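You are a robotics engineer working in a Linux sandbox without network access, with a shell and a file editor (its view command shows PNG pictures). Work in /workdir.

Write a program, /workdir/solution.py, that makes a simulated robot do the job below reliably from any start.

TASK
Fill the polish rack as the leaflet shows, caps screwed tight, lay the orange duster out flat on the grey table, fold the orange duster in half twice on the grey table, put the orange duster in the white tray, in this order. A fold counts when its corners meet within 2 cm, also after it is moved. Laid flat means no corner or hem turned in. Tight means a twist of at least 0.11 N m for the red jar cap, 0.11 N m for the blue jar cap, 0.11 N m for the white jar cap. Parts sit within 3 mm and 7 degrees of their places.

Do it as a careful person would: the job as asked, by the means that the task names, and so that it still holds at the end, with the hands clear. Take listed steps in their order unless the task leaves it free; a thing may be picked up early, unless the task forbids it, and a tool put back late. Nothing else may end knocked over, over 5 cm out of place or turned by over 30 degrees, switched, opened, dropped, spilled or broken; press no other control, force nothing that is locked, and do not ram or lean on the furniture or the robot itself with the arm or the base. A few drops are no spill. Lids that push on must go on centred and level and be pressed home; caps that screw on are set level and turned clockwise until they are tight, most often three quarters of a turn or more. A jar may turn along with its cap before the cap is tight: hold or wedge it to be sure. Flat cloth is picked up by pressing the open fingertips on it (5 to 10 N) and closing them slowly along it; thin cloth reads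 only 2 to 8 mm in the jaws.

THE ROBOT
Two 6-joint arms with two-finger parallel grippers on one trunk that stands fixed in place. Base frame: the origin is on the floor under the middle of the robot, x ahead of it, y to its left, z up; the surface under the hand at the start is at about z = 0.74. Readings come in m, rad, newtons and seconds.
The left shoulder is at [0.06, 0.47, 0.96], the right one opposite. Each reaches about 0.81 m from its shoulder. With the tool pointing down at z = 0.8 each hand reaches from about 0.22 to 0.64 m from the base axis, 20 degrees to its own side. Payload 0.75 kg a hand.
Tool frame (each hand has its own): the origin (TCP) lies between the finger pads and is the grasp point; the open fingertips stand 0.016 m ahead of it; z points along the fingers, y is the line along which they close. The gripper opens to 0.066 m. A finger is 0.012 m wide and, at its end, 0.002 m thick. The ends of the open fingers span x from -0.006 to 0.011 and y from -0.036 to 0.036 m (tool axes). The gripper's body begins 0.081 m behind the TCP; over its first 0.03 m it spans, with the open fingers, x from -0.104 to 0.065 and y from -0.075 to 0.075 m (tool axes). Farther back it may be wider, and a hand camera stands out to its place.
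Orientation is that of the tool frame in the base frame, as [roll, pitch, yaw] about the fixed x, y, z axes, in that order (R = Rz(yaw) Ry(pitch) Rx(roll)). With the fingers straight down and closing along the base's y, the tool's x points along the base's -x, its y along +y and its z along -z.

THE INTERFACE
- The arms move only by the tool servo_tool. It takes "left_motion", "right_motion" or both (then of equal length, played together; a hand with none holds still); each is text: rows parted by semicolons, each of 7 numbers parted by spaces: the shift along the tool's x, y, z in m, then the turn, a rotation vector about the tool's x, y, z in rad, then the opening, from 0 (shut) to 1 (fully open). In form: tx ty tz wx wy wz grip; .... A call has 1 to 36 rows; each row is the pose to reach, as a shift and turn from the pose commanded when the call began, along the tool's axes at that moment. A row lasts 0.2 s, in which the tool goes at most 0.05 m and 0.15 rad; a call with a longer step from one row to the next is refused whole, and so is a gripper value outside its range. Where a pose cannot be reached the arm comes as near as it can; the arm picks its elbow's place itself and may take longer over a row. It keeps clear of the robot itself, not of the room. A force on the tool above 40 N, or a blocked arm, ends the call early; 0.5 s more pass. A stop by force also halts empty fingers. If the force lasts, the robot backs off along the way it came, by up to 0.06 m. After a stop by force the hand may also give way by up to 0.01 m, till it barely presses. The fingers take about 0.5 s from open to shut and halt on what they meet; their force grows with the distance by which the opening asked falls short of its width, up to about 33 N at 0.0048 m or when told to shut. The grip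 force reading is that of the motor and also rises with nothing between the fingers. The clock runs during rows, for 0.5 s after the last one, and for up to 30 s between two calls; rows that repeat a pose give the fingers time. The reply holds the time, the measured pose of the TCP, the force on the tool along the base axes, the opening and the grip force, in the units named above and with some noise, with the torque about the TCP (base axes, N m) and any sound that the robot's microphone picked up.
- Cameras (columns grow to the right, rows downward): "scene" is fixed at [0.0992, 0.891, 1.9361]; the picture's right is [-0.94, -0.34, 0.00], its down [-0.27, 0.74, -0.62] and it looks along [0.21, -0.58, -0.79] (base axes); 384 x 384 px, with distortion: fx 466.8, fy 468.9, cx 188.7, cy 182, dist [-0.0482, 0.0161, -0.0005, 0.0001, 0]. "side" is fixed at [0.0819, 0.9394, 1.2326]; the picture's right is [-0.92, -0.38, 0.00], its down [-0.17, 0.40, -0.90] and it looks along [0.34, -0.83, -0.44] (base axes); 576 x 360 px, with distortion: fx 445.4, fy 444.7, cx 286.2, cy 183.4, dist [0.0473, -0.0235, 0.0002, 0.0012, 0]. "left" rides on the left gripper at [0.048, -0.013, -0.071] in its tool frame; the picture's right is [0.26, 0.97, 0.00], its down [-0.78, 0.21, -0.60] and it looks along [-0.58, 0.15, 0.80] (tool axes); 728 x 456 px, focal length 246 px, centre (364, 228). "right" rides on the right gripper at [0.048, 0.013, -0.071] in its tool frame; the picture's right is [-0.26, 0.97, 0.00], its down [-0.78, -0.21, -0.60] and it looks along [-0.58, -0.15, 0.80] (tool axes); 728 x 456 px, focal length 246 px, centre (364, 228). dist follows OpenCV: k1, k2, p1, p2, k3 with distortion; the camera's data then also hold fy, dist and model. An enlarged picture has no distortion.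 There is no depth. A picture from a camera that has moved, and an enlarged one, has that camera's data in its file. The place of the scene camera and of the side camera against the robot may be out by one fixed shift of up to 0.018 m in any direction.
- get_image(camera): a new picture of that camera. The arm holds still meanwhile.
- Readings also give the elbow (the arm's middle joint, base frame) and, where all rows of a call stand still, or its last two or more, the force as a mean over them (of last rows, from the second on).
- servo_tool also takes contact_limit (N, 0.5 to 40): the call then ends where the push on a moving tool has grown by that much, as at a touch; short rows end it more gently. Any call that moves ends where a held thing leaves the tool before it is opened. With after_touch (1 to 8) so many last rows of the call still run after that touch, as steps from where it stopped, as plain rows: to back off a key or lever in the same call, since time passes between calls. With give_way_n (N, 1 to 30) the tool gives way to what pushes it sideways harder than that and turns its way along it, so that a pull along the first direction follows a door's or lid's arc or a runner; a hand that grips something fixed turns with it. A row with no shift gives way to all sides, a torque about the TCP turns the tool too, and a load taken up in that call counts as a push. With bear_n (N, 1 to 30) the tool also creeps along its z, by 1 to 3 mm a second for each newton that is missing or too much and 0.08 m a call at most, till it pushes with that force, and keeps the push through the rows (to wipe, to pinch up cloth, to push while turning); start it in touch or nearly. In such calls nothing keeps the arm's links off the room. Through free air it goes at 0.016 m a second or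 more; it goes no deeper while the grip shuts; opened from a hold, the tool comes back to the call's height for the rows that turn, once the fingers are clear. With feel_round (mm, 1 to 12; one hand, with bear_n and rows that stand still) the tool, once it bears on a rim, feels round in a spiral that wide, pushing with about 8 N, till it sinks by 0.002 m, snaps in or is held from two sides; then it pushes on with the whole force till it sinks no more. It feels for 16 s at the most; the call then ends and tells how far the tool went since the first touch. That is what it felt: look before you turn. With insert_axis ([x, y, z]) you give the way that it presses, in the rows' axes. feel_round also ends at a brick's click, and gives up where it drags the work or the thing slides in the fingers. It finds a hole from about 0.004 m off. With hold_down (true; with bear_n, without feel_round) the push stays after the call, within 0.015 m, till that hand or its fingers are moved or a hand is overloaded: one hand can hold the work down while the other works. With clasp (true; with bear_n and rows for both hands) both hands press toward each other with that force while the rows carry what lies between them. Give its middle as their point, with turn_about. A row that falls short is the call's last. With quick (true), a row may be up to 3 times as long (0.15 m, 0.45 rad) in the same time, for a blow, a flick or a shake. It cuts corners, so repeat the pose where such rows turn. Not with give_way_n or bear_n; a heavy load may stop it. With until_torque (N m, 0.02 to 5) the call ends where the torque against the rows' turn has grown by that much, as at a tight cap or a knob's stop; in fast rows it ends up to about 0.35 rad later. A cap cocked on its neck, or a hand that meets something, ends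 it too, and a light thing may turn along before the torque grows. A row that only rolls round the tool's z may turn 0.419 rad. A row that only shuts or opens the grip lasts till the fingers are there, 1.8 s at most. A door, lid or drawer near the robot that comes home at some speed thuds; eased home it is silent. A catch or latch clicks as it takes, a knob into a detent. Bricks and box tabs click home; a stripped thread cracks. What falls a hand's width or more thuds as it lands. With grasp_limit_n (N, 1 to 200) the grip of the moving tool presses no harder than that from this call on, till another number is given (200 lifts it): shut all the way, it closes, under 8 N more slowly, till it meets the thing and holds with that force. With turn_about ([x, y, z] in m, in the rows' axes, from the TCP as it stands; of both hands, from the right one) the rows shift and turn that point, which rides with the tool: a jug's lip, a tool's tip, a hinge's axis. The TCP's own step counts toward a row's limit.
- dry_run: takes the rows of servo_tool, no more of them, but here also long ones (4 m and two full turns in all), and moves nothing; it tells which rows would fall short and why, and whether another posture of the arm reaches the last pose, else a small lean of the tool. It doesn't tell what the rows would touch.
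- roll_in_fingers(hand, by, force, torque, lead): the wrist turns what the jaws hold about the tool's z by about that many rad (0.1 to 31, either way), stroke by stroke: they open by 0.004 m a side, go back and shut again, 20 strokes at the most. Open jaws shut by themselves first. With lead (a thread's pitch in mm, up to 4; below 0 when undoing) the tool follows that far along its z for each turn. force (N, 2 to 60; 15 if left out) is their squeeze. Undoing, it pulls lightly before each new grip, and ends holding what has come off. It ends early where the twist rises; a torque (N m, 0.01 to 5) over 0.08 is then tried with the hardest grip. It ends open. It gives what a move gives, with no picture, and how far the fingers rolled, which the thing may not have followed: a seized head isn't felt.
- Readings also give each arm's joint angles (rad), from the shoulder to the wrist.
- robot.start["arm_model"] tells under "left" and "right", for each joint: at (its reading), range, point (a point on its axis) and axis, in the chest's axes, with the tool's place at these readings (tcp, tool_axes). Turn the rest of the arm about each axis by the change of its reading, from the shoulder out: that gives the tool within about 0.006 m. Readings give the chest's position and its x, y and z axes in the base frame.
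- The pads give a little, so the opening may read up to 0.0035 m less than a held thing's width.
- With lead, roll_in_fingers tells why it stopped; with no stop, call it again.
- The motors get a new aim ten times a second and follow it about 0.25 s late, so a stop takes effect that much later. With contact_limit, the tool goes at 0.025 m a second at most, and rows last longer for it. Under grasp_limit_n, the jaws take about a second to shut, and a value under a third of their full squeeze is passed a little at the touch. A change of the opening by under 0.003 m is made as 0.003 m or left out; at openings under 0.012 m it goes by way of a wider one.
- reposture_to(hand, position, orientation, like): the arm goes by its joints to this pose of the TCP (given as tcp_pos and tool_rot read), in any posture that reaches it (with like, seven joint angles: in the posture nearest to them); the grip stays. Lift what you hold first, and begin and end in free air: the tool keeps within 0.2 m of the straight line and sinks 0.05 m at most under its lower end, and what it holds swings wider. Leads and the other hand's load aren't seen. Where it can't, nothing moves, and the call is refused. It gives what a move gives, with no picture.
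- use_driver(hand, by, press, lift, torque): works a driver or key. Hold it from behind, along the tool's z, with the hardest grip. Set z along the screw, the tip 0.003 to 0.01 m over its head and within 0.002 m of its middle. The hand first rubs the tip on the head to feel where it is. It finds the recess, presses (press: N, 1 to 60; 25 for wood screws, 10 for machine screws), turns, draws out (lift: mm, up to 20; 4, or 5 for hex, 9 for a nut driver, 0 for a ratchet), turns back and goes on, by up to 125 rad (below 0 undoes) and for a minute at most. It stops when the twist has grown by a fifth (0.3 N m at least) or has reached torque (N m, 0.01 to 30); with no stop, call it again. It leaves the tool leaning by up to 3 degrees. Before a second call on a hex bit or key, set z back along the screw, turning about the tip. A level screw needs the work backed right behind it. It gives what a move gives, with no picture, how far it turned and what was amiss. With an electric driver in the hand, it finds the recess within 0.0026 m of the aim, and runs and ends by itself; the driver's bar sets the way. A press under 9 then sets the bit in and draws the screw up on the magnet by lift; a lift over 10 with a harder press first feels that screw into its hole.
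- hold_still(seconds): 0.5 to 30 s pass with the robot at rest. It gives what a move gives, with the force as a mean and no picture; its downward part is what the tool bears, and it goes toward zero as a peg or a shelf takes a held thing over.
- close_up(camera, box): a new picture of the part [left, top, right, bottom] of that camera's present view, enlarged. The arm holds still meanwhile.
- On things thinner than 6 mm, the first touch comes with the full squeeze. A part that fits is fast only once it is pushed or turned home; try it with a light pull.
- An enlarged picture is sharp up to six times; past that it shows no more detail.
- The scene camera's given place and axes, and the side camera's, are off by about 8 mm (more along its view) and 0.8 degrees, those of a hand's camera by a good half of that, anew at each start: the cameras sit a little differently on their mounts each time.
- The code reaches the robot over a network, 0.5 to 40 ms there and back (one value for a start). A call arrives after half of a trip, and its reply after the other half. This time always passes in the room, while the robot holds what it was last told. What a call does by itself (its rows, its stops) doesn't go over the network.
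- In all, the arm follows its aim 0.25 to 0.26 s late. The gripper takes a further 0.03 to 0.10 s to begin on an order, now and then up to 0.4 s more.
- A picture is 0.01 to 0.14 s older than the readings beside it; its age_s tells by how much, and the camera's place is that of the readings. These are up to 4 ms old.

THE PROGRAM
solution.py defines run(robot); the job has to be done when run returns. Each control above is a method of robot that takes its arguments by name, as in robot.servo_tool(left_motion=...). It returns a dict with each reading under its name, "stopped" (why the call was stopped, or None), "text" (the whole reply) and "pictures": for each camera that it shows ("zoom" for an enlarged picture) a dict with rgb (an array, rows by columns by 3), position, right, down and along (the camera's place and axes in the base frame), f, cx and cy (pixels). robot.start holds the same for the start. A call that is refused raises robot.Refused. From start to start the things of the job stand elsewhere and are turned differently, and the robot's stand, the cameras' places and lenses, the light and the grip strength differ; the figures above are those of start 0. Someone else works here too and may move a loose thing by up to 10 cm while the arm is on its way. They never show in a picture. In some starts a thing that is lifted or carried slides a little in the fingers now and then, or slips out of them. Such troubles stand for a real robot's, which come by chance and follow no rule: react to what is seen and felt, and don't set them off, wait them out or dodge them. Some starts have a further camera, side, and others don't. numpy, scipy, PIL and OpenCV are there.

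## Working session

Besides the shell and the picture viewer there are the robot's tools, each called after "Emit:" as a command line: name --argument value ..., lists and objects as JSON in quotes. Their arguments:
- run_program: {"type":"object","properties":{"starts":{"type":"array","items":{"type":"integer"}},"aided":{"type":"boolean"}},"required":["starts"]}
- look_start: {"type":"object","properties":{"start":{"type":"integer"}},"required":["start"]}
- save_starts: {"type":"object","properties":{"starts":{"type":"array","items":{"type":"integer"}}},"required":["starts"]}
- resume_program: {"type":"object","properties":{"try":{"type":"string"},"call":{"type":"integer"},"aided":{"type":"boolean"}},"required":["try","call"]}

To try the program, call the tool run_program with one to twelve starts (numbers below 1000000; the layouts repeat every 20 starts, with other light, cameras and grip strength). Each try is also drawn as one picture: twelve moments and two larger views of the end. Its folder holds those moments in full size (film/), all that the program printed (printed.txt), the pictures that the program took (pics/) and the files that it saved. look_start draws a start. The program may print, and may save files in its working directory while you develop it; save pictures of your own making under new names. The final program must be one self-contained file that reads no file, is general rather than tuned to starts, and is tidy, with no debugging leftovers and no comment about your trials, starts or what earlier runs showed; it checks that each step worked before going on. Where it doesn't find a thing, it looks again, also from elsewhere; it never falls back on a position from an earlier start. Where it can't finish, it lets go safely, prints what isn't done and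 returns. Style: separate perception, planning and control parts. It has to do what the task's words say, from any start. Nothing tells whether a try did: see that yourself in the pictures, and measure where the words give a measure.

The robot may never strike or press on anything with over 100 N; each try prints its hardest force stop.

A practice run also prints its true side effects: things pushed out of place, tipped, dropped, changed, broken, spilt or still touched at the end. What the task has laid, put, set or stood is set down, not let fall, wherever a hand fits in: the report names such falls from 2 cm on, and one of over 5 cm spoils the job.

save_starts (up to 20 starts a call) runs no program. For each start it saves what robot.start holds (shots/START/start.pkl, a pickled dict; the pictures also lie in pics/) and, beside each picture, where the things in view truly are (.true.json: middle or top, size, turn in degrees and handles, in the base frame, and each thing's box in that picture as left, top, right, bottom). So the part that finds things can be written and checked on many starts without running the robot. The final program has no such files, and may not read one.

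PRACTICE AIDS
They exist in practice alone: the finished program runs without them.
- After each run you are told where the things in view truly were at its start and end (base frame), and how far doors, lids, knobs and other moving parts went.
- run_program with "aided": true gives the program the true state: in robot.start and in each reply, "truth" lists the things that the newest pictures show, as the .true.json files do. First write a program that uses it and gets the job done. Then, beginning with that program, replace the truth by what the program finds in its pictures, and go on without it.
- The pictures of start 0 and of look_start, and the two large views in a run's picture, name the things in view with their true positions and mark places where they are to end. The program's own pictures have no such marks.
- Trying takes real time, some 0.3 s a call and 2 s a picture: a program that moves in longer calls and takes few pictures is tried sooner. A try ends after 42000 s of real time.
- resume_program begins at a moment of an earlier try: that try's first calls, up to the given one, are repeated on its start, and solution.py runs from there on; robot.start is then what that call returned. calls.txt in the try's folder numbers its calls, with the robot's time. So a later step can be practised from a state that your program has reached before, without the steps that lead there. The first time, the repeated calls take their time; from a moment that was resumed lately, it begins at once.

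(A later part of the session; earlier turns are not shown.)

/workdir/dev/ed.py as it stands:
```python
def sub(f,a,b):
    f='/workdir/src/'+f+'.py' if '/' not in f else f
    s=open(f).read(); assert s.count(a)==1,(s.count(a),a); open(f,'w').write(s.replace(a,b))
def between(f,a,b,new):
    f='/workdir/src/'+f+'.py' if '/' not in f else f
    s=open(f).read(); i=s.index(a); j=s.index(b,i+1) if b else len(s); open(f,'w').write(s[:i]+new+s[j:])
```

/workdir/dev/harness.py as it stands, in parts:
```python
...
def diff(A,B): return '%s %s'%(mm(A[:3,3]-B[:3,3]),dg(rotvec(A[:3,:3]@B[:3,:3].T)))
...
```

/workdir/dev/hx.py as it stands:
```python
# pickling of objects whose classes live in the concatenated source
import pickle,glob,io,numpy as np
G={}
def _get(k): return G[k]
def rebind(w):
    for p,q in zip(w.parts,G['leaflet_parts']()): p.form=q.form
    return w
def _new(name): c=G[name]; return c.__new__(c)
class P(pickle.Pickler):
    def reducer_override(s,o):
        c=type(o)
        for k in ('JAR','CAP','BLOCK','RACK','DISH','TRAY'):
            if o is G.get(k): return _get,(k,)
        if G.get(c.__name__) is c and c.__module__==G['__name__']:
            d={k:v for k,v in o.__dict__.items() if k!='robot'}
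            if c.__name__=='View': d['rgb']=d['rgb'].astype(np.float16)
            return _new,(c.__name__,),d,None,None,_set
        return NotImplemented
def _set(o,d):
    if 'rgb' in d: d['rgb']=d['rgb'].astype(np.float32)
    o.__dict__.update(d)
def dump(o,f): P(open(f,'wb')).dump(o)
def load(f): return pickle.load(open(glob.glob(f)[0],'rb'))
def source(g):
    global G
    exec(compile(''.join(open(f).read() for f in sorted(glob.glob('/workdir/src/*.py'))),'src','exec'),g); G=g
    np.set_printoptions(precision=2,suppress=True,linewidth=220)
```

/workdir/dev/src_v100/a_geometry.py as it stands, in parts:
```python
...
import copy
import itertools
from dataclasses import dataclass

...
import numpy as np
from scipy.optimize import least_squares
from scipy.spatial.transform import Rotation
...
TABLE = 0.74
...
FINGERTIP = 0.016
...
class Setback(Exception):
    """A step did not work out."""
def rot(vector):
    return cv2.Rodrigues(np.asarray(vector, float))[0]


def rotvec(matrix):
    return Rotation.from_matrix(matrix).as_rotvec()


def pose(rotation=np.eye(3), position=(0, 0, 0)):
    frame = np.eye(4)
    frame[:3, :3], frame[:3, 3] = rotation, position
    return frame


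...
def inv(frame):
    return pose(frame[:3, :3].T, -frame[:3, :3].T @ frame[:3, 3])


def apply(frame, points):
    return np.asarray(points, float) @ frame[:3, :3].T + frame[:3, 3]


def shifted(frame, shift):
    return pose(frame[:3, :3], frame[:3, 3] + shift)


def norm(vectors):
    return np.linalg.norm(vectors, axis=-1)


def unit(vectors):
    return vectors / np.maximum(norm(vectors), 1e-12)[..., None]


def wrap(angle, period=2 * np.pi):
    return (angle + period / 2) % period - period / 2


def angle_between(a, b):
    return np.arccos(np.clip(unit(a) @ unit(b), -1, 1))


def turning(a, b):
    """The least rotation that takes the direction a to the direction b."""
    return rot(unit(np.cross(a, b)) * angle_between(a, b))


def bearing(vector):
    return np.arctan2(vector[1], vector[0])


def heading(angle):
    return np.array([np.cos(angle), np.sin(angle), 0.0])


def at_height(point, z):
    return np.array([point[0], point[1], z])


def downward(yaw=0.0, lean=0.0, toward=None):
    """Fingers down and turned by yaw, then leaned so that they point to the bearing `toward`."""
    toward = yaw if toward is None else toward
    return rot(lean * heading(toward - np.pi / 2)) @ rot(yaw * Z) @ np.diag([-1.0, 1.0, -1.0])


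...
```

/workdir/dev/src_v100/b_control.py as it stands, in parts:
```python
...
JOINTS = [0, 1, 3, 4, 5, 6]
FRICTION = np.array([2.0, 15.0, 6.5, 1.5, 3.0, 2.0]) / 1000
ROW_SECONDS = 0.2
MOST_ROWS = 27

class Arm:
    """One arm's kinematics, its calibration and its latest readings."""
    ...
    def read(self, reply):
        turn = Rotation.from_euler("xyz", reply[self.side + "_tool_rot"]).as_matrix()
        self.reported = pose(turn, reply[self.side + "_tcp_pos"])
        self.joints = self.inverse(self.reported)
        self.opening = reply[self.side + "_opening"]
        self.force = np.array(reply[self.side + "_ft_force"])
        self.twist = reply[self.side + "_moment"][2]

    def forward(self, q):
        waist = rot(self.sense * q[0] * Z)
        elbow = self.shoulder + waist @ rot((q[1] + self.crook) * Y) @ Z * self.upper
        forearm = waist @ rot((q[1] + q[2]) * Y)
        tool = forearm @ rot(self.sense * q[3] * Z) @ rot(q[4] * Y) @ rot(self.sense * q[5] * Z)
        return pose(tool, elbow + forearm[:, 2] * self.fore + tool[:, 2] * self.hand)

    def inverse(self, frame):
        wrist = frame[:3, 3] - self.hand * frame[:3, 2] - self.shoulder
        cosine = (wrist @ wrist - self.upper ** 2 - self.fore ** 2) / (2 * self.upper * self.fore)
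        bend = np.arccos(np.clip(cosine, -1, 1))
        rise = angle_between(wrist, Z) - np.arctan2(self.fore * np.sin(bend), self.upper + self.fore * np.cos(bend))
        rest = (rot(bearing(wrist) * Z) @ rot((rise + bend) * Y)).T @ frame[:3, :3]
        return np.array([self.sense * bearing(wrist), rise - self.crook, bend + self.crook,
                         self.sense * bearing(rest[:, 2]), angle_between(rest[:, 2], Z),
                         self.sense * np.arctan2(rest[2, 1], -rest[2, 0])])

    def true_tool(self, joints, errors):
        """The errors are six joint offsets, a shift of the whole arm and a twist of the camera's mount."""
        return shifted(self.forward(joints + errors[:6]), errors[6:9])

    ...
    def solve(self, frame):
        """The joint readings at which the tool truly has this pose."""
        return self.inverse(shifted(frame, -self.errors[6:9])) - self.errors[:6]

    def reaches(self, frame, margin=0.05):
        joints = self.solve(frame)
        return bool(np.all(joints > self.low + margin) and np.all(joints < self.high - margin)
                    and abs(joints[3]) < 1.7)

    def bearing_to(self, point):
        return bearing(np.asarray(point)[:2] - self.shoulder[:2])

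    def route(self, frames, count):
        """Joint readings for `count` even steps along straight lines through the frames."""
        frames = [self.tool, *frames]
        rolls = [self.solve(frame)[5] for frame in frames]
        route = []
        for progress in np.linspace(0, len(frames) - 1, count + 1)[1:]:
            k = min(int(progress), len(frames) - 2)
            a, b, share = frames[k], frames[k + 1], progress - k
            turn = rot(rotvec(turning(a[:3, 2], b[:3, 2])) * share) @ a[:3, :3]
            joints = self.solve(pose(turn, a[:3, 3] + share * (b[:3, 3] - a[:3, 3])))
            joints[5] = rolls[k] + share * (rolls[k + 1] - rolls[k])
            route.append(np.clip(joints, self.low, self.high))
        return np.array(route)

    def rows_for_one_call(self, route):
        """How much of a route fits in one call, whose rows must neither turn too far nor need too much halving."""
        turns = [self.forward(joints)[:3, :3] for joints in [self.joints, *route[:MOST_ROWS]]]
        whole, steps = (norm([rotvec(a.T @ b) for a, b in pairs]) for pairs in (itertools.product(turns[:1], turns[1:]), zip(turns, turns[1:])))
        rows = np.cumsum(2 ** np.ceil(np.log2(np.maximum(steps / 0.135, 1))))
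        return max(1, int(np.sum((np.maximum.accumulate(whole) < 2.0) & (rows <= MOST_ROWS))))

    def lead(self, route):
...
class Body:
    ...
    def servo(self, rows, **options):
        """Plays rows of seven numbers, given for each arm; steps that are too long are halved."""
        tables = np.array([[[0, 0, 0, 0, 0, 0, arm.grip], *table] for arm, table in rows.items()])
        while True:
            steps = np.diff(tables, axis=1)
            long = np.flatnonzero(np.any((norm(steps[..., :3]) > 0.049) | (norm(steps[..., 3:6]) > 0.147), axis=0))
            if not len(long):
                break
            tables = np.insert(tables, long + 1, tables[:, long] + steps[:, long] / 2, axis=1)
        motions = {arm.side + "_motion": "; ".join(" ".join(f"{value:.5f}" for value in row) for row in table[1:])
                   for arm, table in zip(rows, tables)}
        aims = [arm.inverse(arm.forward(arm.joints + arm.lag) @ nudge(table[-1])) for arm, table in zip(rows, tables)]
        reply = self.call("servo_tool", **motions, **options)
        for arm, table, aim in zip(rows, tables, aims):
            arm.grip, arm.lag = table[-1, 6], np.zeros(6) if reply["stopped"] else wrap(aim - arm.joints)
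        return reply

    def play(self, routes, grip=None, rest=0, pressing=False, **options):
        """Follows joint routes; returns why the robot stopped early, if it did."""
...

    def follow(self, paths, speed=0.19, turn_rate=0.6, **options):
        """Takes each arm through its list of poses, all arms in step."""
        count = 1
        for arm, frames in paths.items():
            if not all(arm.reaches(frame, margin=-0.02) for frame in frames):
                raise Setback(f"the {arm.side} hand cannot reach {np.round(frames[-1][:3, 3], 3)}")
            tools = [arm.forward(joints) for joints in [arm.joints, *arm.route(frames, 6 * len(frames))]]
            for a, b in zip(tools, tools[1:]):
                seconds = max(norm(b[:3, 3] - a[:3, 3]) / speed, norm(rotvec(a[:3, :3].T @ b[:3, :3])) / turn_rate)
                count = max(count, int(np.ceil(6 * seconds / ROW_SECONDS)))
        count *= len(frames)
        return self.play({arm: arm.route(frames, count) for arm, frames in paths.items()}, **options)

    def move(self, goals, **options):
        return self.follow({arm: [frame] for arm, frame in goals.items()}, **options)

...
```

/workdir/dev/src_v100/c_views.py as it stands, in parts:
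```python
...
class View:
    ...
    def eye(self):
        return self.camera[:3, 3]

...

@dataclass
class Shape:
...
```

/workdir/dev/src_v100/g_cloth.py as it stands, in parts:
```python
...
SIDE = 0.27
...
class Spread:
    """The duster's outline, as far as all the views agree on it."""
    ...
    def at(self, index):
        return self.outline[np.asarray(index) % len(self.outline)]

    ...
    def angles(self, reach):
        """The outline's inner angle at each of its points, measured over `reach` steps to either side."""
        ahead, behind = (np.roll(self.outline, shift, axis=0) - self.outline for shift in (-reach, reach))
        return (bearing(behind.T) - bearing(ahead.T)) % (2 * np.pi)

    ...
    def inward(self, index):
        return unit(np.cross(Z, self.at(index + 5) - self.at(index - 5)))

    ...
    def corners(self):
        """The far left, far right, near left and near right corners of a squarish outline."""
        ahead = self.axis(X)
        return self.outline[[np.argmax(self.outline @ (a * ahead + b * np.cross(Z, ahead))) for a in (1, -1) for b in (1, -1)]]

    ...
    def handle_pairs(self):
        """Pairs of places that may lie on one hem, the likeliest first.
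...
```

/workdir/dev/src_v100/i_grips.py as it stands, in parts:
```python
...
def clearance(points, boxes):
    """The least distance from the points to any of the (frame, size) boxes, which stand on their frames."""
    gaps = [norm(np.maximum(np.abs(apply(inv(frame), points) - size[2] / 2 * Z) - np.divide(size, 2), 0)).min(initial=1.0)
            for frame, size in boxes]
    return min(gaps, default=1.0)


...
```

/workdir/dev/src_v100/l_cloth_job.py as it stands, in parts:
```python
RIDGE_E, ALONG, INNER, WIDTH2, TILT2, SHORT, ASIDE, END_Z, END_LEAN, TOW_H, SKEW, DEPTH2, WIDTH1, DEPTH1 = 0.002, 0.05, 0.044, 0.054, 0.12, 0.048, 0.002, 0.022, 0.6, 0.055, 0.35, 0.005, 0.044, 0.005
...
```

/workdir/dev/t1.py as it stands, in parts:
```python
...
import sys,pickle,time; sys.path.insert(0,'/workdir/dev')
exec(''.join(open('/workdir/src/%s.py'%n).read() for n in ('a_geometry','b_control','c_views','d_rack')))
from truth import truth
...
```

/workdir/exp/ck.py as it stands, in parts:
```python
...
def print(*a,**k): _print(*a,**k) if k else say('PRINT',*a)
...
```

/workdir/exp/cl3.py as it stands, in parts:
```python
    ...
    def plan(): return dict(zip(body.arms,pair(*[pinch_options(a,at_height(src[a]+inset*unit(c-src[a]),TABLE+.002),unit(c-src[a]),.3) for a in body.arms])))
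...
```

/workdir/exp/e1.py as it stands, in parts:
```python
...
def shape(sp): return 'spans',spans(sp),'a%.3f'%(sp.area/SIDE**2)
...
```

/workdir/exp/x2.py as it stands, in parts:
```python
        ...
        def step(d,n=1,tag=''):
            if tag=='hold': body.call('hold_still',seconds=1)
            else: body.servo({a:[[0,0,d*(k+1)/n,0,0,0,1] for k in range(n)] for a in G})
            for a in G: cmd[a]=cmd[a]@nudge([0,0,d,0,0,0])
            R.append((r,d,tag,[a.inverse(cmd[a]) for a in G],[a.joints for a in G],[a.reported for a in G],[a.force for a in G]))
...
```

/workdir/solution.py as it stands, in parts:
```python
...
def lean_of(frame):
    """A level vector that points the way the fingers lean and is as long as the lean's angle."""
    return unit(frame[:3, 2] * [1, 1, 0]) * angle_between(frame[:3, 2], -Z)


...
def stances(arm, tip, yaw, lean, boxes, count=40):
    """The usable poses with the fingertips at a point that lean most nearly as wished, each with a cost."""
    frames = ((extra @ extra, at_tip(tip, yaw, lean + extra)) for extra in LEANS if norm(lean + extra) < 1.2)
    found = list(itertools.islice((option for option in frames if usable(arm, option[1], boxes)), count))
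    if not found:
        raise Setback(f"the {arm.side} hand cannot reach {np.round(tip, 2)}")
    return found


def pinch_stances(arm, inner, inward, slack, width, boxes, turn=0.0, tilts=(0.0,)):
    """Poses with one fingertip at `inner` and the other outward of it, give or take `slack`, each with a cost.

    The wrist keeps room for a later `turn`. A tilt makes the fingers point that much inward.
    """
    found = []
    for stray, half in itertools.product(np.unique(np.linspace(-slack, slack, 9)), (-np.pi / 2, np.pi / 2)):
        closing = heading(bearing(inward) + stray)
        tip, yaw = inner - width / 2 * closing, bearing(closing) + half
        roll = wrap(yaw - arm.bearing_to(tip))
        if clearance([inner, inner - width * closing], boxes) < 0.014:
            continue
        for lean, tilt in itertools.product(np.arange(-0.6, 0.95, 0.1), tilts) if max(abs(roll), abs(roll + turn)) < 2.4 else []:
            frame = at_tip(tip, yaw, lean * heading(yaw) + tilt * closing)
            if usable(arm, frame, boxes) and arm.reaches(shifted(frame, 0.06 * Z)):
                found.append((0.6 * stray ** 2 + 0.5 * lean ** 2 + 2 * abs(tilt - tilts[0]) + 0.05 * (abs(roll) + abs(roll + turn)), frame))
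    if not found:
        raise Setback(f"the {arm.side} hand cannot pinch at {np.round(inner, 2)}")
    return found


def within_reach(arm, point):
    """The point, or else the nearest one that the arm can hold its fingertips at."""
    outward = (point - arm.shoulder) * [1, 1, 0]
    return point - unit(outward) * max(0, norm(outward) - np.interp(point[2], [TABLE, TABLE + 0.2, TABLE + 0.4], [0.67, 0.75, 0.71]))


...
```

```bash
cd /workdir && python - <<'E'
exec(open('dev/ed.py').read())
sub('a_geometry','''    frame = np.eye(4)
    frame[:3, :3], frame[:3, 3] = rotation, position
    return frame''','''    """The pose with this rotation and position, or a stack of poses for a stack of rotations."""
    frame = np.zeros(np.shape(rotation)[:-2] + (4, 4))
    frame[..., :3, :3], frame[..., :3, 3], frame[..., 3, 3] = rotation, position, 1
    return frame''')
sub('a_geometry','return pose(frame[:3, :3], frame[:3, 3] + shift)','return pose(frame[..., :3, :3], frame[..., :3, 3] + shift)')
sub('a_geometry','from scipy.optimize','from scipy.interpolate import interp1d\nfrom scipy.optimize')
between('b_control','    def inverse(self','    def true_tool','''    def inverse(self, frame):
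        wrist = frame[..., :3, 3] - self.hand * frame[..., :3, 2] - self.shoulder
        cosine = (norm(wrist) ** 2 - self.upper ** 2 - self.fore ** 2) / (2 * self.upper * self.fore)
        waist, bend = bearing(wrist.T), np.arccos(np.clip(cosine, -1, 1))
        rise = angle_between(wrist, Z) - np.arctan2(self.fore * np.sin(bend), self.upper + self.fore * np.cos(bend))
        rest = Rotation.from_euler("yz", np.transpose([rise + bend, waist])).inv().as_matrix() @ frame[..., :3, :3]
        return np.transpose([self.sense * waist, rise - self.crook, bend + self.crook,
                             self.sense * bearing(rest[..., 2].T), angle_between(rest[..., 2], Z),
                             self.sense * np.arctan2(rest[..., 2, 1], -rest[..., 2, 0])])

''')
sub('b_control','''        self.joints = self.inverse(self.reported)
''','''        self.joints = self.inverse(self.reported)
        if reply[self.side + "_joint angles"][JOINTS[4]] < 0:
            self.joints = wrap(self.joints * [1, 1, 1, 1, -1, 1] + [0, 0, 0, np.pi, 0, np.pi])
''')
between('b_control','    def reaches(self','    def bearing_to','''    def reaches(self, frame, margin=0.05, swing=1.7):
        """Whether the joints stay this far within their limits, and the forearm rolls by less than `swing`."""
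        joints = self.solve(frame)
        return np.all((joints > self.low + margin) & (joints < self.high - margin), axis=-1) & (np.abs(joints[..., 3]) < swing)

''')
between('b_control','    def route(self','    def rows_for_one_call','''    def route(self, frames, count):
        """Joint readings for `count` even steps through the frames, along straight lines where the wrist allows it."""
        frames, ends, route = [self.tool, *frames], [self.joints, *map(self.solve, frames)], []
        for progress in np.linspace(0, len(frames) - 1, count + 1)[1:]:
            k = min(int(progress), len(frames) - 2)
            a, b, share = frames[k], frames[k + 1], progress - k
            joints = ends[k] + share * (ends[k + 1] - ends[k])
            if min(ends[k][4], ends[k + 1][4]) > 0.45 and abs(ends[k + 1][3] - ends[k][3]) < 1.0:
                turn = rot(rotvec(turning(a[:3, 2], b[:3, 2])) * share) @ a[:3, :3]
                joints[:5] = self.solve(pose(turn, a[:3, 3] + share * (b[:3, 3] - a[:3, 3])))[:5]
            route.append(np.clip(joints, np.minimum(self.low, self.joints), self.high))
        return np.array(route)

    def durations(self, route, speed, turn_rate):
        """The seconds that each step of a route takes."""
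        joints = np.vstack([self.joints, route])
        tools = np.array([self.forward(row) for row in joints])
        shifts, turns = np.diff(tools[:, :3, 3], axis=0), rotvec(tools[:-1, :3, :3].swapaxes(1, 2) @ tools[1:, :3, :3])
        return np.max([norm(shifts) / speed, norm(turns) / turn_rate, np.abs(np.diff(joints, axis=0)).max(axis=1) / JOINT_RATE], axis=0)

''')
sub('b_control','ROW_SECONDS = 0.2\n','JOINT_RATE = 1.2\nROW_SECONDS = 0.2\n')
sub('b_control','''            arm.grip, arm.lag = table[-1, 6], np.zeros(6) if reply["stopped"] else wrap(aim - arm.joints)''',
'''            arm.grip = table[-1, 6]
            arm.lag = np.zeros(6) if reply["stopped"] or arm.joints[4] < 0.1 else wrap(aim - arm.joints)''')
between('b_control','    def follow(self','    def move(self','''    def trace(self, routes, speed=0.19, turn_rate=0.6, **options):
        """Follows joint routes of uneven steps at an even pace, all arms in step."""
        times = np.r_[0, np.cumsum(np.max([arm.durations(route, speed, turn_rate) for arm, route in routes.items()], axis=0) + 0.01)]
        moments = np.linspace(0, times[-1], int(times[-1] / ROW_SECONDS) + 2)[1:]
        return self.play({arm: interp1d(times, [arm.joints, *route], axis=0)(moments) for arm, route in routes.items()}, **options)

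    def follow(self, paths, speed=0.19, turn_rate=0.6, **options):
        """Takes each arm through its list of poses, all arms in step."""
        count = 1
        for arm, frames in paths.items():
            if not all(arm.reaches(frame, -0.02, np.pi) for frame in frames):
                raise Setback(f"the {arm.side} hand cannot reach {np.round(frames[-1][:3, 3], 3)}")
            seconds = 6 * arm.durations(arm.route(frames, 6 * len(frames)), speed, turn_rate).max()
            count = max(count, int(np.ceil(seconds / ROW_SECONDS)))
        return self.play({arm: arm.route(frames, count * len(frames)) for arm, frames in paths.items()}, **options)

''')
between('i_grips','    gaps = [norm(np.maximum','@dataclass','''    gaps = [norm(np.maximum(np.abs(apply(inv(frame), points) - size[2] / 2 * Z) - np.divide(size, 2), 0)).min(axis=-1, initial=1.0)
            for frame, size in boxes]
    return np.min(gaps, axis=0, initial=1.0)


''')
E
cat > /tmp/t.py <<'E'
import sys,glob,pickle,time; sys.path.insert(0,'/workdir/dev')
import hx; hx.source(globals())
s=pickle.load(open(sorted(glob.glob('/workdir/shots/*/start.pkl'))[0],'rb'))
for side in('left','right'):
    a=Arm(side,s); print(a.joints,np.array(s[side+'_joint angles'])[JOINTS])
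    Q=np.random.uniform(a.low,a.high,(5,6))*[.5,.3,1,1,1,1]; F=np.array([a.forward(q) for q in Q]); print(np.abs(a.inverse(F)-Q).max(),a.reaches(F),a.reaches(F[0]))
    t=time.time(); [a.reaches(F[0]) for _ in range(1000)]; print(time.time()-t)
    q=Q[0]; qf=wrap(q*[1,1,1,1,-1,1]+[0,0,0,np.pi,0,np.pi]); print(np.abs(a.forward(q)-a.forward(qf)).max())
print(clearance(np.zeros((3,3)),[]),clearance(np.zeros((0,3)),[(pose(),(1,1,1))]))
# how often would rack moves use the joint fallback?
M=np.vstack([np.loadtxt(f) [:150] for f in glob.glob('/workdir/runs/100_*/moves.txt')]); M=M[M[:,0]<0]; q0,q1=M[:,1:7],M[:,13:19]
fb=(np.minimum(q0[:,4],q1[:,4])<.45)|(abs(q0[:,3]-q1[:,3])>1); print(len(M),fb.sum(),np.percentile(q1[:,4],[0,1,5,50]))
E
python /tmp/t.py
```

```text
[ 0.73  0.21  1.42 -0.    1.52  0.73] [ 0.73  0.21  1.42 -0.    1.52  0.73]
3.4825275810215297 [ True False  True  True False] True
0.07271122932434082
1.4432899320127035e-15
[ 1.07  0.37  1.11 -0.    1.68  1.07] [1.07 0.37 1.11 0.   1.68 1.07]
1.4988010832439613e-15 [ True  True  True  True False] True
0.07079219818115234
3.3306690738754696e-16
1.0 1.0
1580 49 [0.25 0.35 0.55 1.05]
```

```bash
cd /workdir && cat > src/i_hands.py <<'E'
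# The hand as boxes in the tool's frame: the rail, the camera, the bracket, the wrist and the fingers' roots.
HAND = np.array([[[-40, -78, -125], [40, 78, -81]], [[30, -30, -110], [66, 30, -65]], [[-112, -35, -180], [-30, 35, -95]],
                 [[-45, -45, -260], [45, 45, -125]], [[-16, -55, -81], [16, 55, -30]]]) / 1000
HAND_SKIN = np.array([low + (high - low) * [a, b, c] for low, high in HAND for a in np.linspace(0, 1, 4)
                      for b in np.linspace(0, 1, 4) for c in (0, 0.5, 1) if {0, 1} & {a, b}])
LEANS = 0.08 * np.array([[a, b, 0] for a in range(-14, 15) for b in range(-14, 15) if np.hypot(a, b) <= 14])
UPRIGHT = np.zeros(3)
STAND = (pose(), (0.35, 1.3, 0.855))


def tip_of(frame):
    return apply(frame, FINGERTIP * Z)


def yaw_of(frame):
    return bearing(-turning(frame[:3, 2], -Z) @ frame[:3, 0])


def lean_of(frame):
    """A level vector that points the way the fingers lean and is as long as the lean's angle."""
    return unit(frame[:3, 2] * [1, 1, 0]) * angle_between(frame[:3, 2], -Z)


def at_tip(tip, yaw, lean):
    """The pose with the fingertips at a point, or a stack of such poses for a stack of leans."""
    turn = Rotation.from_rotvec(np.cross(lean, Z)).as_matrix() @ downward(yaw)
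    return pose(turn, tip - FINGERTIP * turn[..., 2])


def within_reach(arm, point):
    """The point, or else the nearest one that the arm can hold its fingertips at."""
    outward = (point - arm.shoulder) * [1, 1, 0]
    return point - unit(outward) * max(0, norm(outward) - np.interp(point[2], [TABLE, TABLE + 0.2, TABLE + 0.4], [0.67, 0.75, 0.71]))


def easy_yaw(arm, yaw, point):
    """The yaw nearest to the given one that leaves the wrist plenty of roll at a point."""
    return arm.bearing_to(point) + np.clip(wrap(yaw - arm.bearing_to(point)), -1.7, 1.7)


def usable(arm, frames, boxes):
    """Which poses are in reach, with the wrist well bent and the hand clear of the robot's stand, the table and the boxes."""
    good = arm.reaches(frames, 0.08, 2.6) & (arm.solve(frames)[:, 4] > 0.3)
    skin = HAND_SKIN @ frames[good, :3, :3].swapaxes(1, 2) + frames[good, None, :3, 3]
    good[good] = (skin[..., 2].min(axis=1) > TABLE + 0.004) & (clearance(skin, [STAND, *boxes]) > 0.008)
    return good


def fences(arm, tips):
    """As boxes, the space that is nearer to the other hand's fingertips than to this one's."""
    spans = [(tip, at_height(tip - tips[arm], 0)) for other, tip in tips.items() if other is not arm]
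    return [(pose(rot(bearing(span) * Z), at_height(tip, 0)), (norm(span) + 0.006, 2, 2)) for tip, span in spans]


def plan_way(arm, start, waypoints, obstacles):
    """The cost and joint route of the smoothest way through close waypoints, leaning as nearly as wished."""
    costs, routes, former = np.zeros(1), arm.solve(start)[None, None], np.zeros((1, 3))
    for (tip, yaw, lean), boxes in zip(waypoints, obstacles):
        extras = LEANS[norm(lean + LEANS) < 1.2]
        frames = at_tip(within_reach(arm, tip), yaw, lean + extras)
        good = usable(arm, frames, boxes)
        if not good.any():
            raise Setback(f"the {arm.side} hand cannot reach {np.round(tip, 2)}")
        joints, extras = arm.solve(frames[good]), extras[good]
        steps = np.abs(joints[:, None, 3:] - routes[:, -1, 3:])
        totals = costs + 4 * norm(extras[:, None] - former) ** 2 + 0.5 * steps[..., 0] ** 2 + 20 * np.maximum(steps.max(axis=2) - 0.6, 0) ** 2
        costs = totals.min(axis=1) + norm(extras) ** 2 + 6 * np.maximum(0.55 - joints[:, 4], 0) ** 2
        routes, former = np.hstack([routes[totals.argmin(axis=1)], joints[:, None]]), extras
    return costs.min(), routes[costs.argmin(), 1:]


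def plan_ways(starts, ways, boxes):
    """Each arm's cost and joint route from its starting pose through its waypoints, with the hands in step and apart.

    A waypoint is a place for the fingertips, a yaw and the lean that is wished there.
    """
    table = np.array([[np.hstack(waypoint) for waypoint in [(tip_of(start), yaw_of(start), lean_of(start)), *ways[arm]]]
                      for arm, start in starts.items()])
    table[..., 3] = np.unwrap(table[..., 3])
    steps = np.diff(table, axis=1)
    counts = np.maximum(norm(steps[..., :3]) / 0.045, norm(steps[..., 3:]) / 0.3).max(axis=0).astype(int) + 1
    progress = np.concatenate([k + np.arange(1, count + 1) / count for k, count in enumerate(counts)])
    table = interp1d(np.arange(len(counts) + 1), table, axis=1)(progress)
    tips = [dict(zip(starts, places)) for places in table[..., :3].swapaxes(0, 1)]
    return {arm: plan_way(arm, starts[arm], [(row[:3], row[3], row[4:]) for row in rows], [boxes + fences(arm, now) for now in tips])
            for arm, rows in zip(starts, table)}


def pinch_stances(arm, inner, inward, slack, width, boxes, tilts=(0.0,)):
    """The cost and pose of the best pinch with the hand either way round.

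    One fingertip is at `inner` and the other outward of it, give or take `slack`. A tilt makes the fingers point inward.
    """
    leans, slopes = np.array(list(itertools.product(np.arange(-0.6, 0.95, 0.1), tilts))).T
    found = {}
    for stray, half in itertools.product(np.unique(np.linspace(-slack, slack, 9)), (-np.pi / 2, np.pi / 2)):
        closing = heading(bearing(inward) + stray)
        tip, yaw = inner - width / 2 * closing, bearing(closing) + half
        frames = at_tip(tip, yaw, np.outer(leans, heading(yaw)) + np.outer(slopes, closing))
        good = usable(arm, frames, boxes) & arm.reaches(frames) & arm.reaches(shifted(frames, 0.06 * Z))
        if good.any() and clearance([inner, inner - width * closing], boxes) > 0.014:
            costs = 0.6 * stray ** 2 + 0.5 * leans ** 2 + 2 * np.abs(slopes - tilts[0]) + 0.03 * arm.solve(frames)[:, 5] ** 2
            found.setdefault(half, []).extend(zip(costs[good], frames[good]))
    if not found:
        raise Setback(f"the {arm.side} hand cannot pinch at {np.round(inner, 2)}")
    return [min(options, key=lambda option: option[0]) for options in found.values()]


def choose_hold(options, legs_from, boxes):
    """Picks one of each arm's (cost, pose) options, counting in the legs of waypoints that the hands have to go from there."""
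    best = {}
    for k in range(max(map(len, options.values()))):
        choice = {arm: own[k % len(own)] for arm, own in options.items()}
        starts = {arm: frame for arm, (_, frame) in choice.items()}
        ways = {arm: [waypoint for leg in legs_from(starts) for waypoint in leg[arm]] for arm in starts}
        for arm, (cost, _) in plan_ways(starts, ways, boxes).items():
            if choice[arm][0] + 0.2 * cost < best.get(arm, (6.0,))[0]:
                best[arm] = choice[arm][0] + 0.2 * cost, starts[arm]
    if len(best) < len(options):
        raise Setback("no hold would let the hands go their way")
    return {arm: best[arm][1] for arm in options}


E
python - <<'E'
exec(open('/workdir/dev/ed.py').read())
sub('i_hands','''        if not good.any():
            raise Setback(f"the {arm.side} hand cannot reach {np.round(tip, 2)}")
        joints''','''        if not good.any():
            return np.inf, None
        joints''')
E
cat > src/i_ways.py <<'E'
PINCH_WIDTH = 0.042
SCOOP_TILT = 0.75
# The hands' way when they lay the duster down, as distance to go and height: its lower hem is dragged out first.
DRAW = [(0.275, 0.235), (0.235, 0.215), (0.19, 0.19), (0.15, 0.15), (0.11, 0.11), (0.075, 0.075), (0.04, 0.04), (0.0, 0.016)]
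# The same for the duster that hangs from its middle line, with the hands' lean.
DRAW_DOUBLED = [(0.2, 0.146, 0.21), (0.16, 0.124, 0.32), (0.11, 0.096, 0.42), (0.07, 0.071, 0.56), (0.035, 0.043, 0.7), (0.0, 0.016, 0.7)]
# The way of the folded duster's crease over the tray, as distance before the tray's middle and height.
TOW = [(0.14, 0.08), (0.09, 0.085), (0.05, 0.085), (0.015, 0.075), (-0.02, 0.055), (-0.055, 0.024)]


def line_legs(front, starts):
    """Lifts the duster in one hand, then lays it down in a line that runs away from the robot."""
    (arm, start), = starts.items()
    tip, yaw = tip_of(start), yaw_of(start)

    def over(x, z):
        place = front + [x + 0.01, arm.sense * (0.08 - 0.55 * x), z]
        return place, easy_yaw(arm, yaw, place), UPRIGHT

    return [{arm: [(at_height(tip, TABLE + z), easy_yaw(arm, yaw, tip), UPRIGHT) for z in (0.2, 0.38)] + [over(0.03, 0.38)]},
            {arm: [over(*step) for step in ((0.05, 0.3), (0.1, 0.22), (0.15, 0.14), (0.21, 0.07), (0.26, 0.035))]}]


def hem_legs(front, length, offset, starts):
    """Lifts the duster by a hem and draws the hands `length` apart, then lays it down toward the robot.

    The hands are `offset` to the left of the hem's middle.
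    """
    left, right = map(tip_of, starts.values())
    span, middle = left - right, (left + right) / 2
    turn, height = wrap(np.pi / 2 - bearing(span)), 0.29 if abs(offset) < 0.01 else 0.33

    def waypoint(arm, centre, share=1.0, landing=0.0):
        yaw, toward = yaw_of(starts[arm]), arm.sense * heading(bearing(span) + share * turn)
        twist = wrap(np.pi / 2 - yaw - turn, np.pi) + 0.2 * arm.sense
        gap = norm(span) + min(1, 3 * share) * max(0, length - norm(span))
        lean = (0.35 * share + 4 * max(0, 0.21 - gap)) * toward + landing * (0.65 * heading(0.2 * arm.sense) - 0.35 * toward)
        return centre - gap / 2 * toward, yaw + share * turn + (share + landing) / 2 * twist, lean

    end = front + [0.014, offset, 0]
    run = min(within_reach(arm, waypoint(arm, end + [0.3, 0, height])[0])[0] for arm in starts) - end[0]
    rise = end + [run, 0, height] - middle
    lift = [(middle + rise * [share ** 2, share ** 2, np.sin(share * np.pi / 2)], share) for share in np.arange(1, 8) / 7]
    draw = [(end + [x * run / 0.3, 0, z], 1, min(1, 1.15 - 4 * x)) for x, z in DRAW]
    return [{arm: [waypoint(arm, *step) for step in leg] for arm in starts} for leg in (lift, draw)]


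def ridge_legs(end, starts):
    """Lifts the duster by its middle line, then lays both halves down with that line at `end`."""
    left, right = map(tip_of, starts.values())

    def waypoint(arm, x, z, lean):
        yaw = yaw_of(starts[arm])
        return end + [x, -arm.sense * norm(left - right) / 2, z], yaw + wrap(np.pi / 2 - yaw, np.pi), lean * X + 0.3 * arm.sense * Y

    return [{arm: [(at_height(tip_of(start), TABLE + z), yaw_of(start), lean_of(start)) for z in (0.06, 0.15)]
             + [waypoint(arm, 0.2, 0.16, 0.21)] for arm, start in starts.items()},
            {arm: [waypoint(arm, *step) for step in DRAW_DOUBLED] for arm in starts}]


def end_legs(way, back, end, onward, starts):
    """Lifts the end of the duster that lies along `way` and draws it `back`, then takes it over in an arc to `end`."""
    (arm, start), = starts.items()
    tip, yaw, lean = tip_of(start), yaw_of(start), lean_of(start)
    turn = wrap(bearing(onward) - bearing(way))

    def waypoint(share):
        rise = 0.1 * (np.sin(np.pi * share) if share < 0.5 else 2 * np.sqrt(share * (1 - share)))
        return (1 - share) * (tip - back) + share * end + rise * Z, yaw + share * turn, (1 - share) * lean - share * END_LEAN * onward

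    return [{arm: [(tip + step, yaw, lean) for step in (0.04 * Z, 0.065 * Z - 0.4 * back, 0.08 * Z - back + 0.03 * way)]},
            {arm: [waypoint(share) for share in (0.3, 0.45, 0.6, 0.7, 0.8, 0.9, 0.96)]}, {arm: [waypoint(1)]}]


def tow_legs(tray, trail, starts):
    """Lifts the folded duster's crease and draws it over the tray's left wall, so that the duster never hangs."""
    (arm, start), = starts.items()
    tip, yaw = at_height(tip_of(start), TABLE), yaw_of(start)
    back = square_to(tray, Y)
    lane, turn = at_height(tray[:3, 3] + 0.005 * np.cross(Z, back), TABLE), wrap(bearing(back) - bearing(trail))
    return [{arm: [(tip + 0.04 * Z, yaw, SCOOP_TILT * trail)]
             + [(lane + y * back + z * Z, yaw + turn, SCOOP_TILT * back) for y, z in TOW if y < (tip - lane) @ back]}]


def hem_pinches(arms, spread, boxes):
    """Pairs of places on the crumpled duster that the hands can pinch, the best first.

    Each comes as the hands' options, how far apart to draw them, and how far left of the hem's middle they then are.
    """
    found = []
    for (merit, handles, length), sense in itertools.product(spread.handle_pairs()[:8], (1, -1)):
        span = sense * (handles[0][0] - handles[1][0])
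        turn, own = abs(wrap(np.pi / 2 - bearing(span))), dict(zip(arms, handles[::sense]))
        tips = {arm: inner - PINCH_WIDTH / 2 * inward for arm, (inner, inward, _) in own.items()}
        with contextlib.suppress(Setback):
            if turn < 1.8:
                options = {arm: pinch_stances(arm, *own[arm], PINCH_WIDTH, boxes + fences(arm, tips), (0, 0.15)) for arm in arms}
                cost = sum(min(cost for cost, _ in stances) for stances in options.values())
                offset = 0 if length else sense * max(0, 0.225 - norm(span)) / 2
                found.append((merit * np.exp(-0.2 * cost - 0.08 * turn), options, length, offset))
    return [plan[1:] for plan in sorted(found, key=lambda plan: -plan[0])]


E
python - <<'E'
exec(open('/workdir/dev/ed.py').read())
sub('a_geometry','''def at_height(''','''def square_to(frame, direction):
    """The level way along one of a frame's sides that is nearest to a direction."""
    return heading(bearing(direction) + wrap(bearing(frame[:3, 0]) - bearing(direction), np.pi / 2))


def at_height(''')
sub('a_geometry','import itertools\n','import functools\nimport itertools\n')
E
cat > /tmp/t.py <<'E'
import sys,glob,os; sys.path.insert(0,'/workdir/dev')
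import hx; hx.source(globals())
for f in sorted(glob.glob('/workdir/runs/100_*/v/*s.spr')):
    V,C,w,stage,order,a=hx.load(f)
    if stage!='spread' or C is None: continue
    sp=Spread(V)
    if sp.area<.92*SIDE**2: continue
    fl,fr,nl,nr=K=sp.corners(); s=norm([fl-nl,fr-nr,fl-fr,nl-nr,fl-nr,fr-nl])
    idx=[np.argmin(norm(sp.outline-k)) for k in K]
    c=C.mean(0); O=C[[np.argmax((C-c)@d) for d in ([1,1,0],[1,-1,0],[-1,1,0],[-1,-1,0])]]; t=norm([O[0]-O[2],O[1]-O[3],O[0]-O[1],O[2]-O[3],O[0]-O[3],O[1]-O[2]])
    print(f[-21:-12],f[-9:-5],round(sp.area/SIDE**2,3),*np.round(s*1000).astype(int),'|',*np.round(t*1000).astype(int),'|',*np.round(np.degrees(sp.angles(8)[idx])).astype(int),'|',*np.round((O[:,2]-.743)*1000).astype(int))
E
python /tmp/t.py > /tmp/flat.txt; wc -l /tmp/flat.txt; shuf -n 45 --random-source=/tmp/t.py /tmp/flat.txt | sort -k3,3n | cut -c5-
```

```text
75 /tmp/flat.txt
rt529 0515 0.95 270 252 269 233 368 355 | 275 253 277 239 371 364 | 103 106 100 105 | 1 0 2 40
rt533 0616 0.967 258 263 271 257 356 386 | 261 272 279 261 365 393 | 99 106 106 102 | 0 0 0 0
rt539 0596 0.984 270 277 250 264 383 367 | 269 268 253 268 381 367 | 82 76 107 105 | 10 43 0 10
rt522 0732 0.986 268 264 271 249 363 380 | 272 273 276 249 368 387 | 120 114 105 98 | 0 0 0 5
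rt529 0741 0.995 271 259 270 262 385 365 | 276 263 277 265 391 373 | 111 111 101 106 | 0 1 9 7
rt539 0937 0.995 264 241 259 266 374 353 | 269 222 254 271 382 334 | 108 122 100 102 | 0 0 0 0
rt521 0817 0.996 266 260 272 262 375 375 | 270 263 277 266 380 380 | 99 100 106 103 | 0 2 7 0
rt520 0906 0.998 268 268 272 256 368 384 | 271 274 278 258 375 389 | 103 106 103 96 | 0 0 11 0
rt520 0538 1.004 262 265 266 265 377 371 | 266 268 272 269 385 375 | 110 108 105 102 | 0 5 3 0
rt538 0894 1.006 268 267 262 266 371 382 | 269 270 274 266 375 388 | 106 105 107 117 | 10 1 0 9
rt521 0498 1.009 269 266 268 258 384 367 | 271 269 272 257 386 370 | 100 110 112 102 | 6 3 7 9
rt522 0749 1.009 268 269 270 261 374 381 | 272 275 276 262 379 388 | 110 113 102 104 | 0 0 0 4
rt524 0676 1.009 270 268 273 260 383 374 | 277 271 278 259 388 379 | 101 106 110 106 | 2 2 4 3
rt521 0531 1.01 263 264 270 264 372 378 | 263 270 275 262 374 382 | 106 106 118 96 | 5 1 12 11
rt535 0537 1.01 277 263 270 262 378 379 | 275 273 277 267 382 391 | 88 103 106 122 | 11 0 0 0
rt539 0918 1.01 272 236 271 268 383 357 | 274 220 255 272 389 327 | 106 122 104 112 | 0 0 0 0
rt520 0520 1.011 264 271 270 261 375 379 | 269 274 275 262 381 383 | 108 105 104 103 | 0 4 3 0
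rt529 0565 1.011 274 265 268 254 383 367 | 272 268 273 254 384 370 | 107 110 103 104 | 11 0 0 8
rt529 0798 1.013 267 272 271 254 371 380 | 272 276 276 256 379 385 | 106 104 120 108 | 0 4 0 0
rt524 1081 1.014 266 269 272 265 375 383 | 268 272 278 268 380 388 | 99 107 111 103 | 0 0 8 3
rt539 0977 1.014 273 269 272 261 381 379 | 276 274 277 267 389 385 | 101 105 105 106 | 0 0 0 1
rt520 0744 1.02 268 271 274 266 377 386 | 273 276 278 271 384 392 | 96 102 93 105 | 0 2 0 0
rt523 0501 1.02 272 270 269 264 382 377 | 276 276 277 266 389 385 | 112 108 105 105 | 2 0 0 0
rt535 0561 1.02 276 265 272 264 380 381 | 275 273 277 267 382 391 | 92 104 106 122 | 11 0 0 0
rt535 0655 1.02 276 265 272 264 380 381 | 275 273 277 267 382 391 | 94 106 106 122 | 11 0 0 0
rt531 1013 1.021 272 266 270 262 375 382 | 275 271 277 264 381 388 | 105 113 108 110 | 0 0 0 0
rt535 0723 1.022 276 265 274 264 380 382 | 275 273 277 267 382 391 | 91 103 106 124 | 11 0 0 0
rt533 0685 1.023 272 268 273 266 380 384 | 272 275 277 266 382 389 | 108 111 103 106 | 8 0 1 9
rt533 0911 1.023 266 269 270 266 376 382 | 273 277 277 271 384 392 | 110 101 104 102 | 0 0 0 0
rt535 0629 1.023 276 263 275 264 380 382 | 275 273 277 267 382 391 | 93 104 105 127 | 11 0 0 0
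rt535 0669 1.023 278 265 272 264 380 382 | 275 273 277 267 382 391 | 95 103 101 122 | 11 0 0 0
rt535 0708 1.023 276 266 274 262 380 382 | 275 273 277 267 382 391 | 93 105 105 122 | 11 0 0 0
rt538 0739 1.023 270 270 267 265 379 379 | 271 273 276 267 381 388 | 108 112 105 118 | 10 0 3 10
rt535 0735 1.025 276 266 272 264 381 382 | 275 273 277 267 382 391 | 94 107 106 120 | 11 0 0 0
rt535 0599 1.026 278 267 276 265 381 387 | 275 273 277 267 382 391 | 95 88 106 124 | 11 0 0 0
rt535 0678 1.026 276 268 277 265 381 388 | 275 273 277 267 382 391 | 97 91 107 120 | 11 0 0 0
rt529 0582 1.027 272 272 272 266 381 385 | 275 276 277 268 386 389 | 105 100 106 107 | 1 0 0 0
rt529 0836 1.028 271 265 272 267 382 379 | 276 274 276 267 388 384 | 108 102 108 107 | 0 1 5 1
rt533 0668 1.028 273 272 273 271 388 383 | 274 275 276 272 386 389 | 110 107 104 96 | 8 0 0 6
rt524 1277 1.031 270 271 272 268 383 382 | 271 276 277 269 388 385 | 108 103 97 106 | 0 0 7 0
rt526 1099 1.031 270 267 272 272 380 384 | 273 272 277 273 386 388 | 105 101 101 114 | 1 1 1 0
rt535 0546 1.031 278 270 276 266 383 387 | 275 273 277 267 382 391 | 95 103 107 115 | 11 0 0 0
rt535 0524 1.032 276 269 277 267 383 387 | 275 273 277 267 382 391 | 94 104 107 116 | 11 0 0 0
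rt535 0590 1.032 278 269 276 267 383 388 | 275 273 277 267 382 391 | 93 105 104 116 | 11 0 0 0
rt526 1115 1.033 270 271 272 267 382 381 | 277 275 278 270 390 388 | 105 105 110 105 | 0 0 0 0
```

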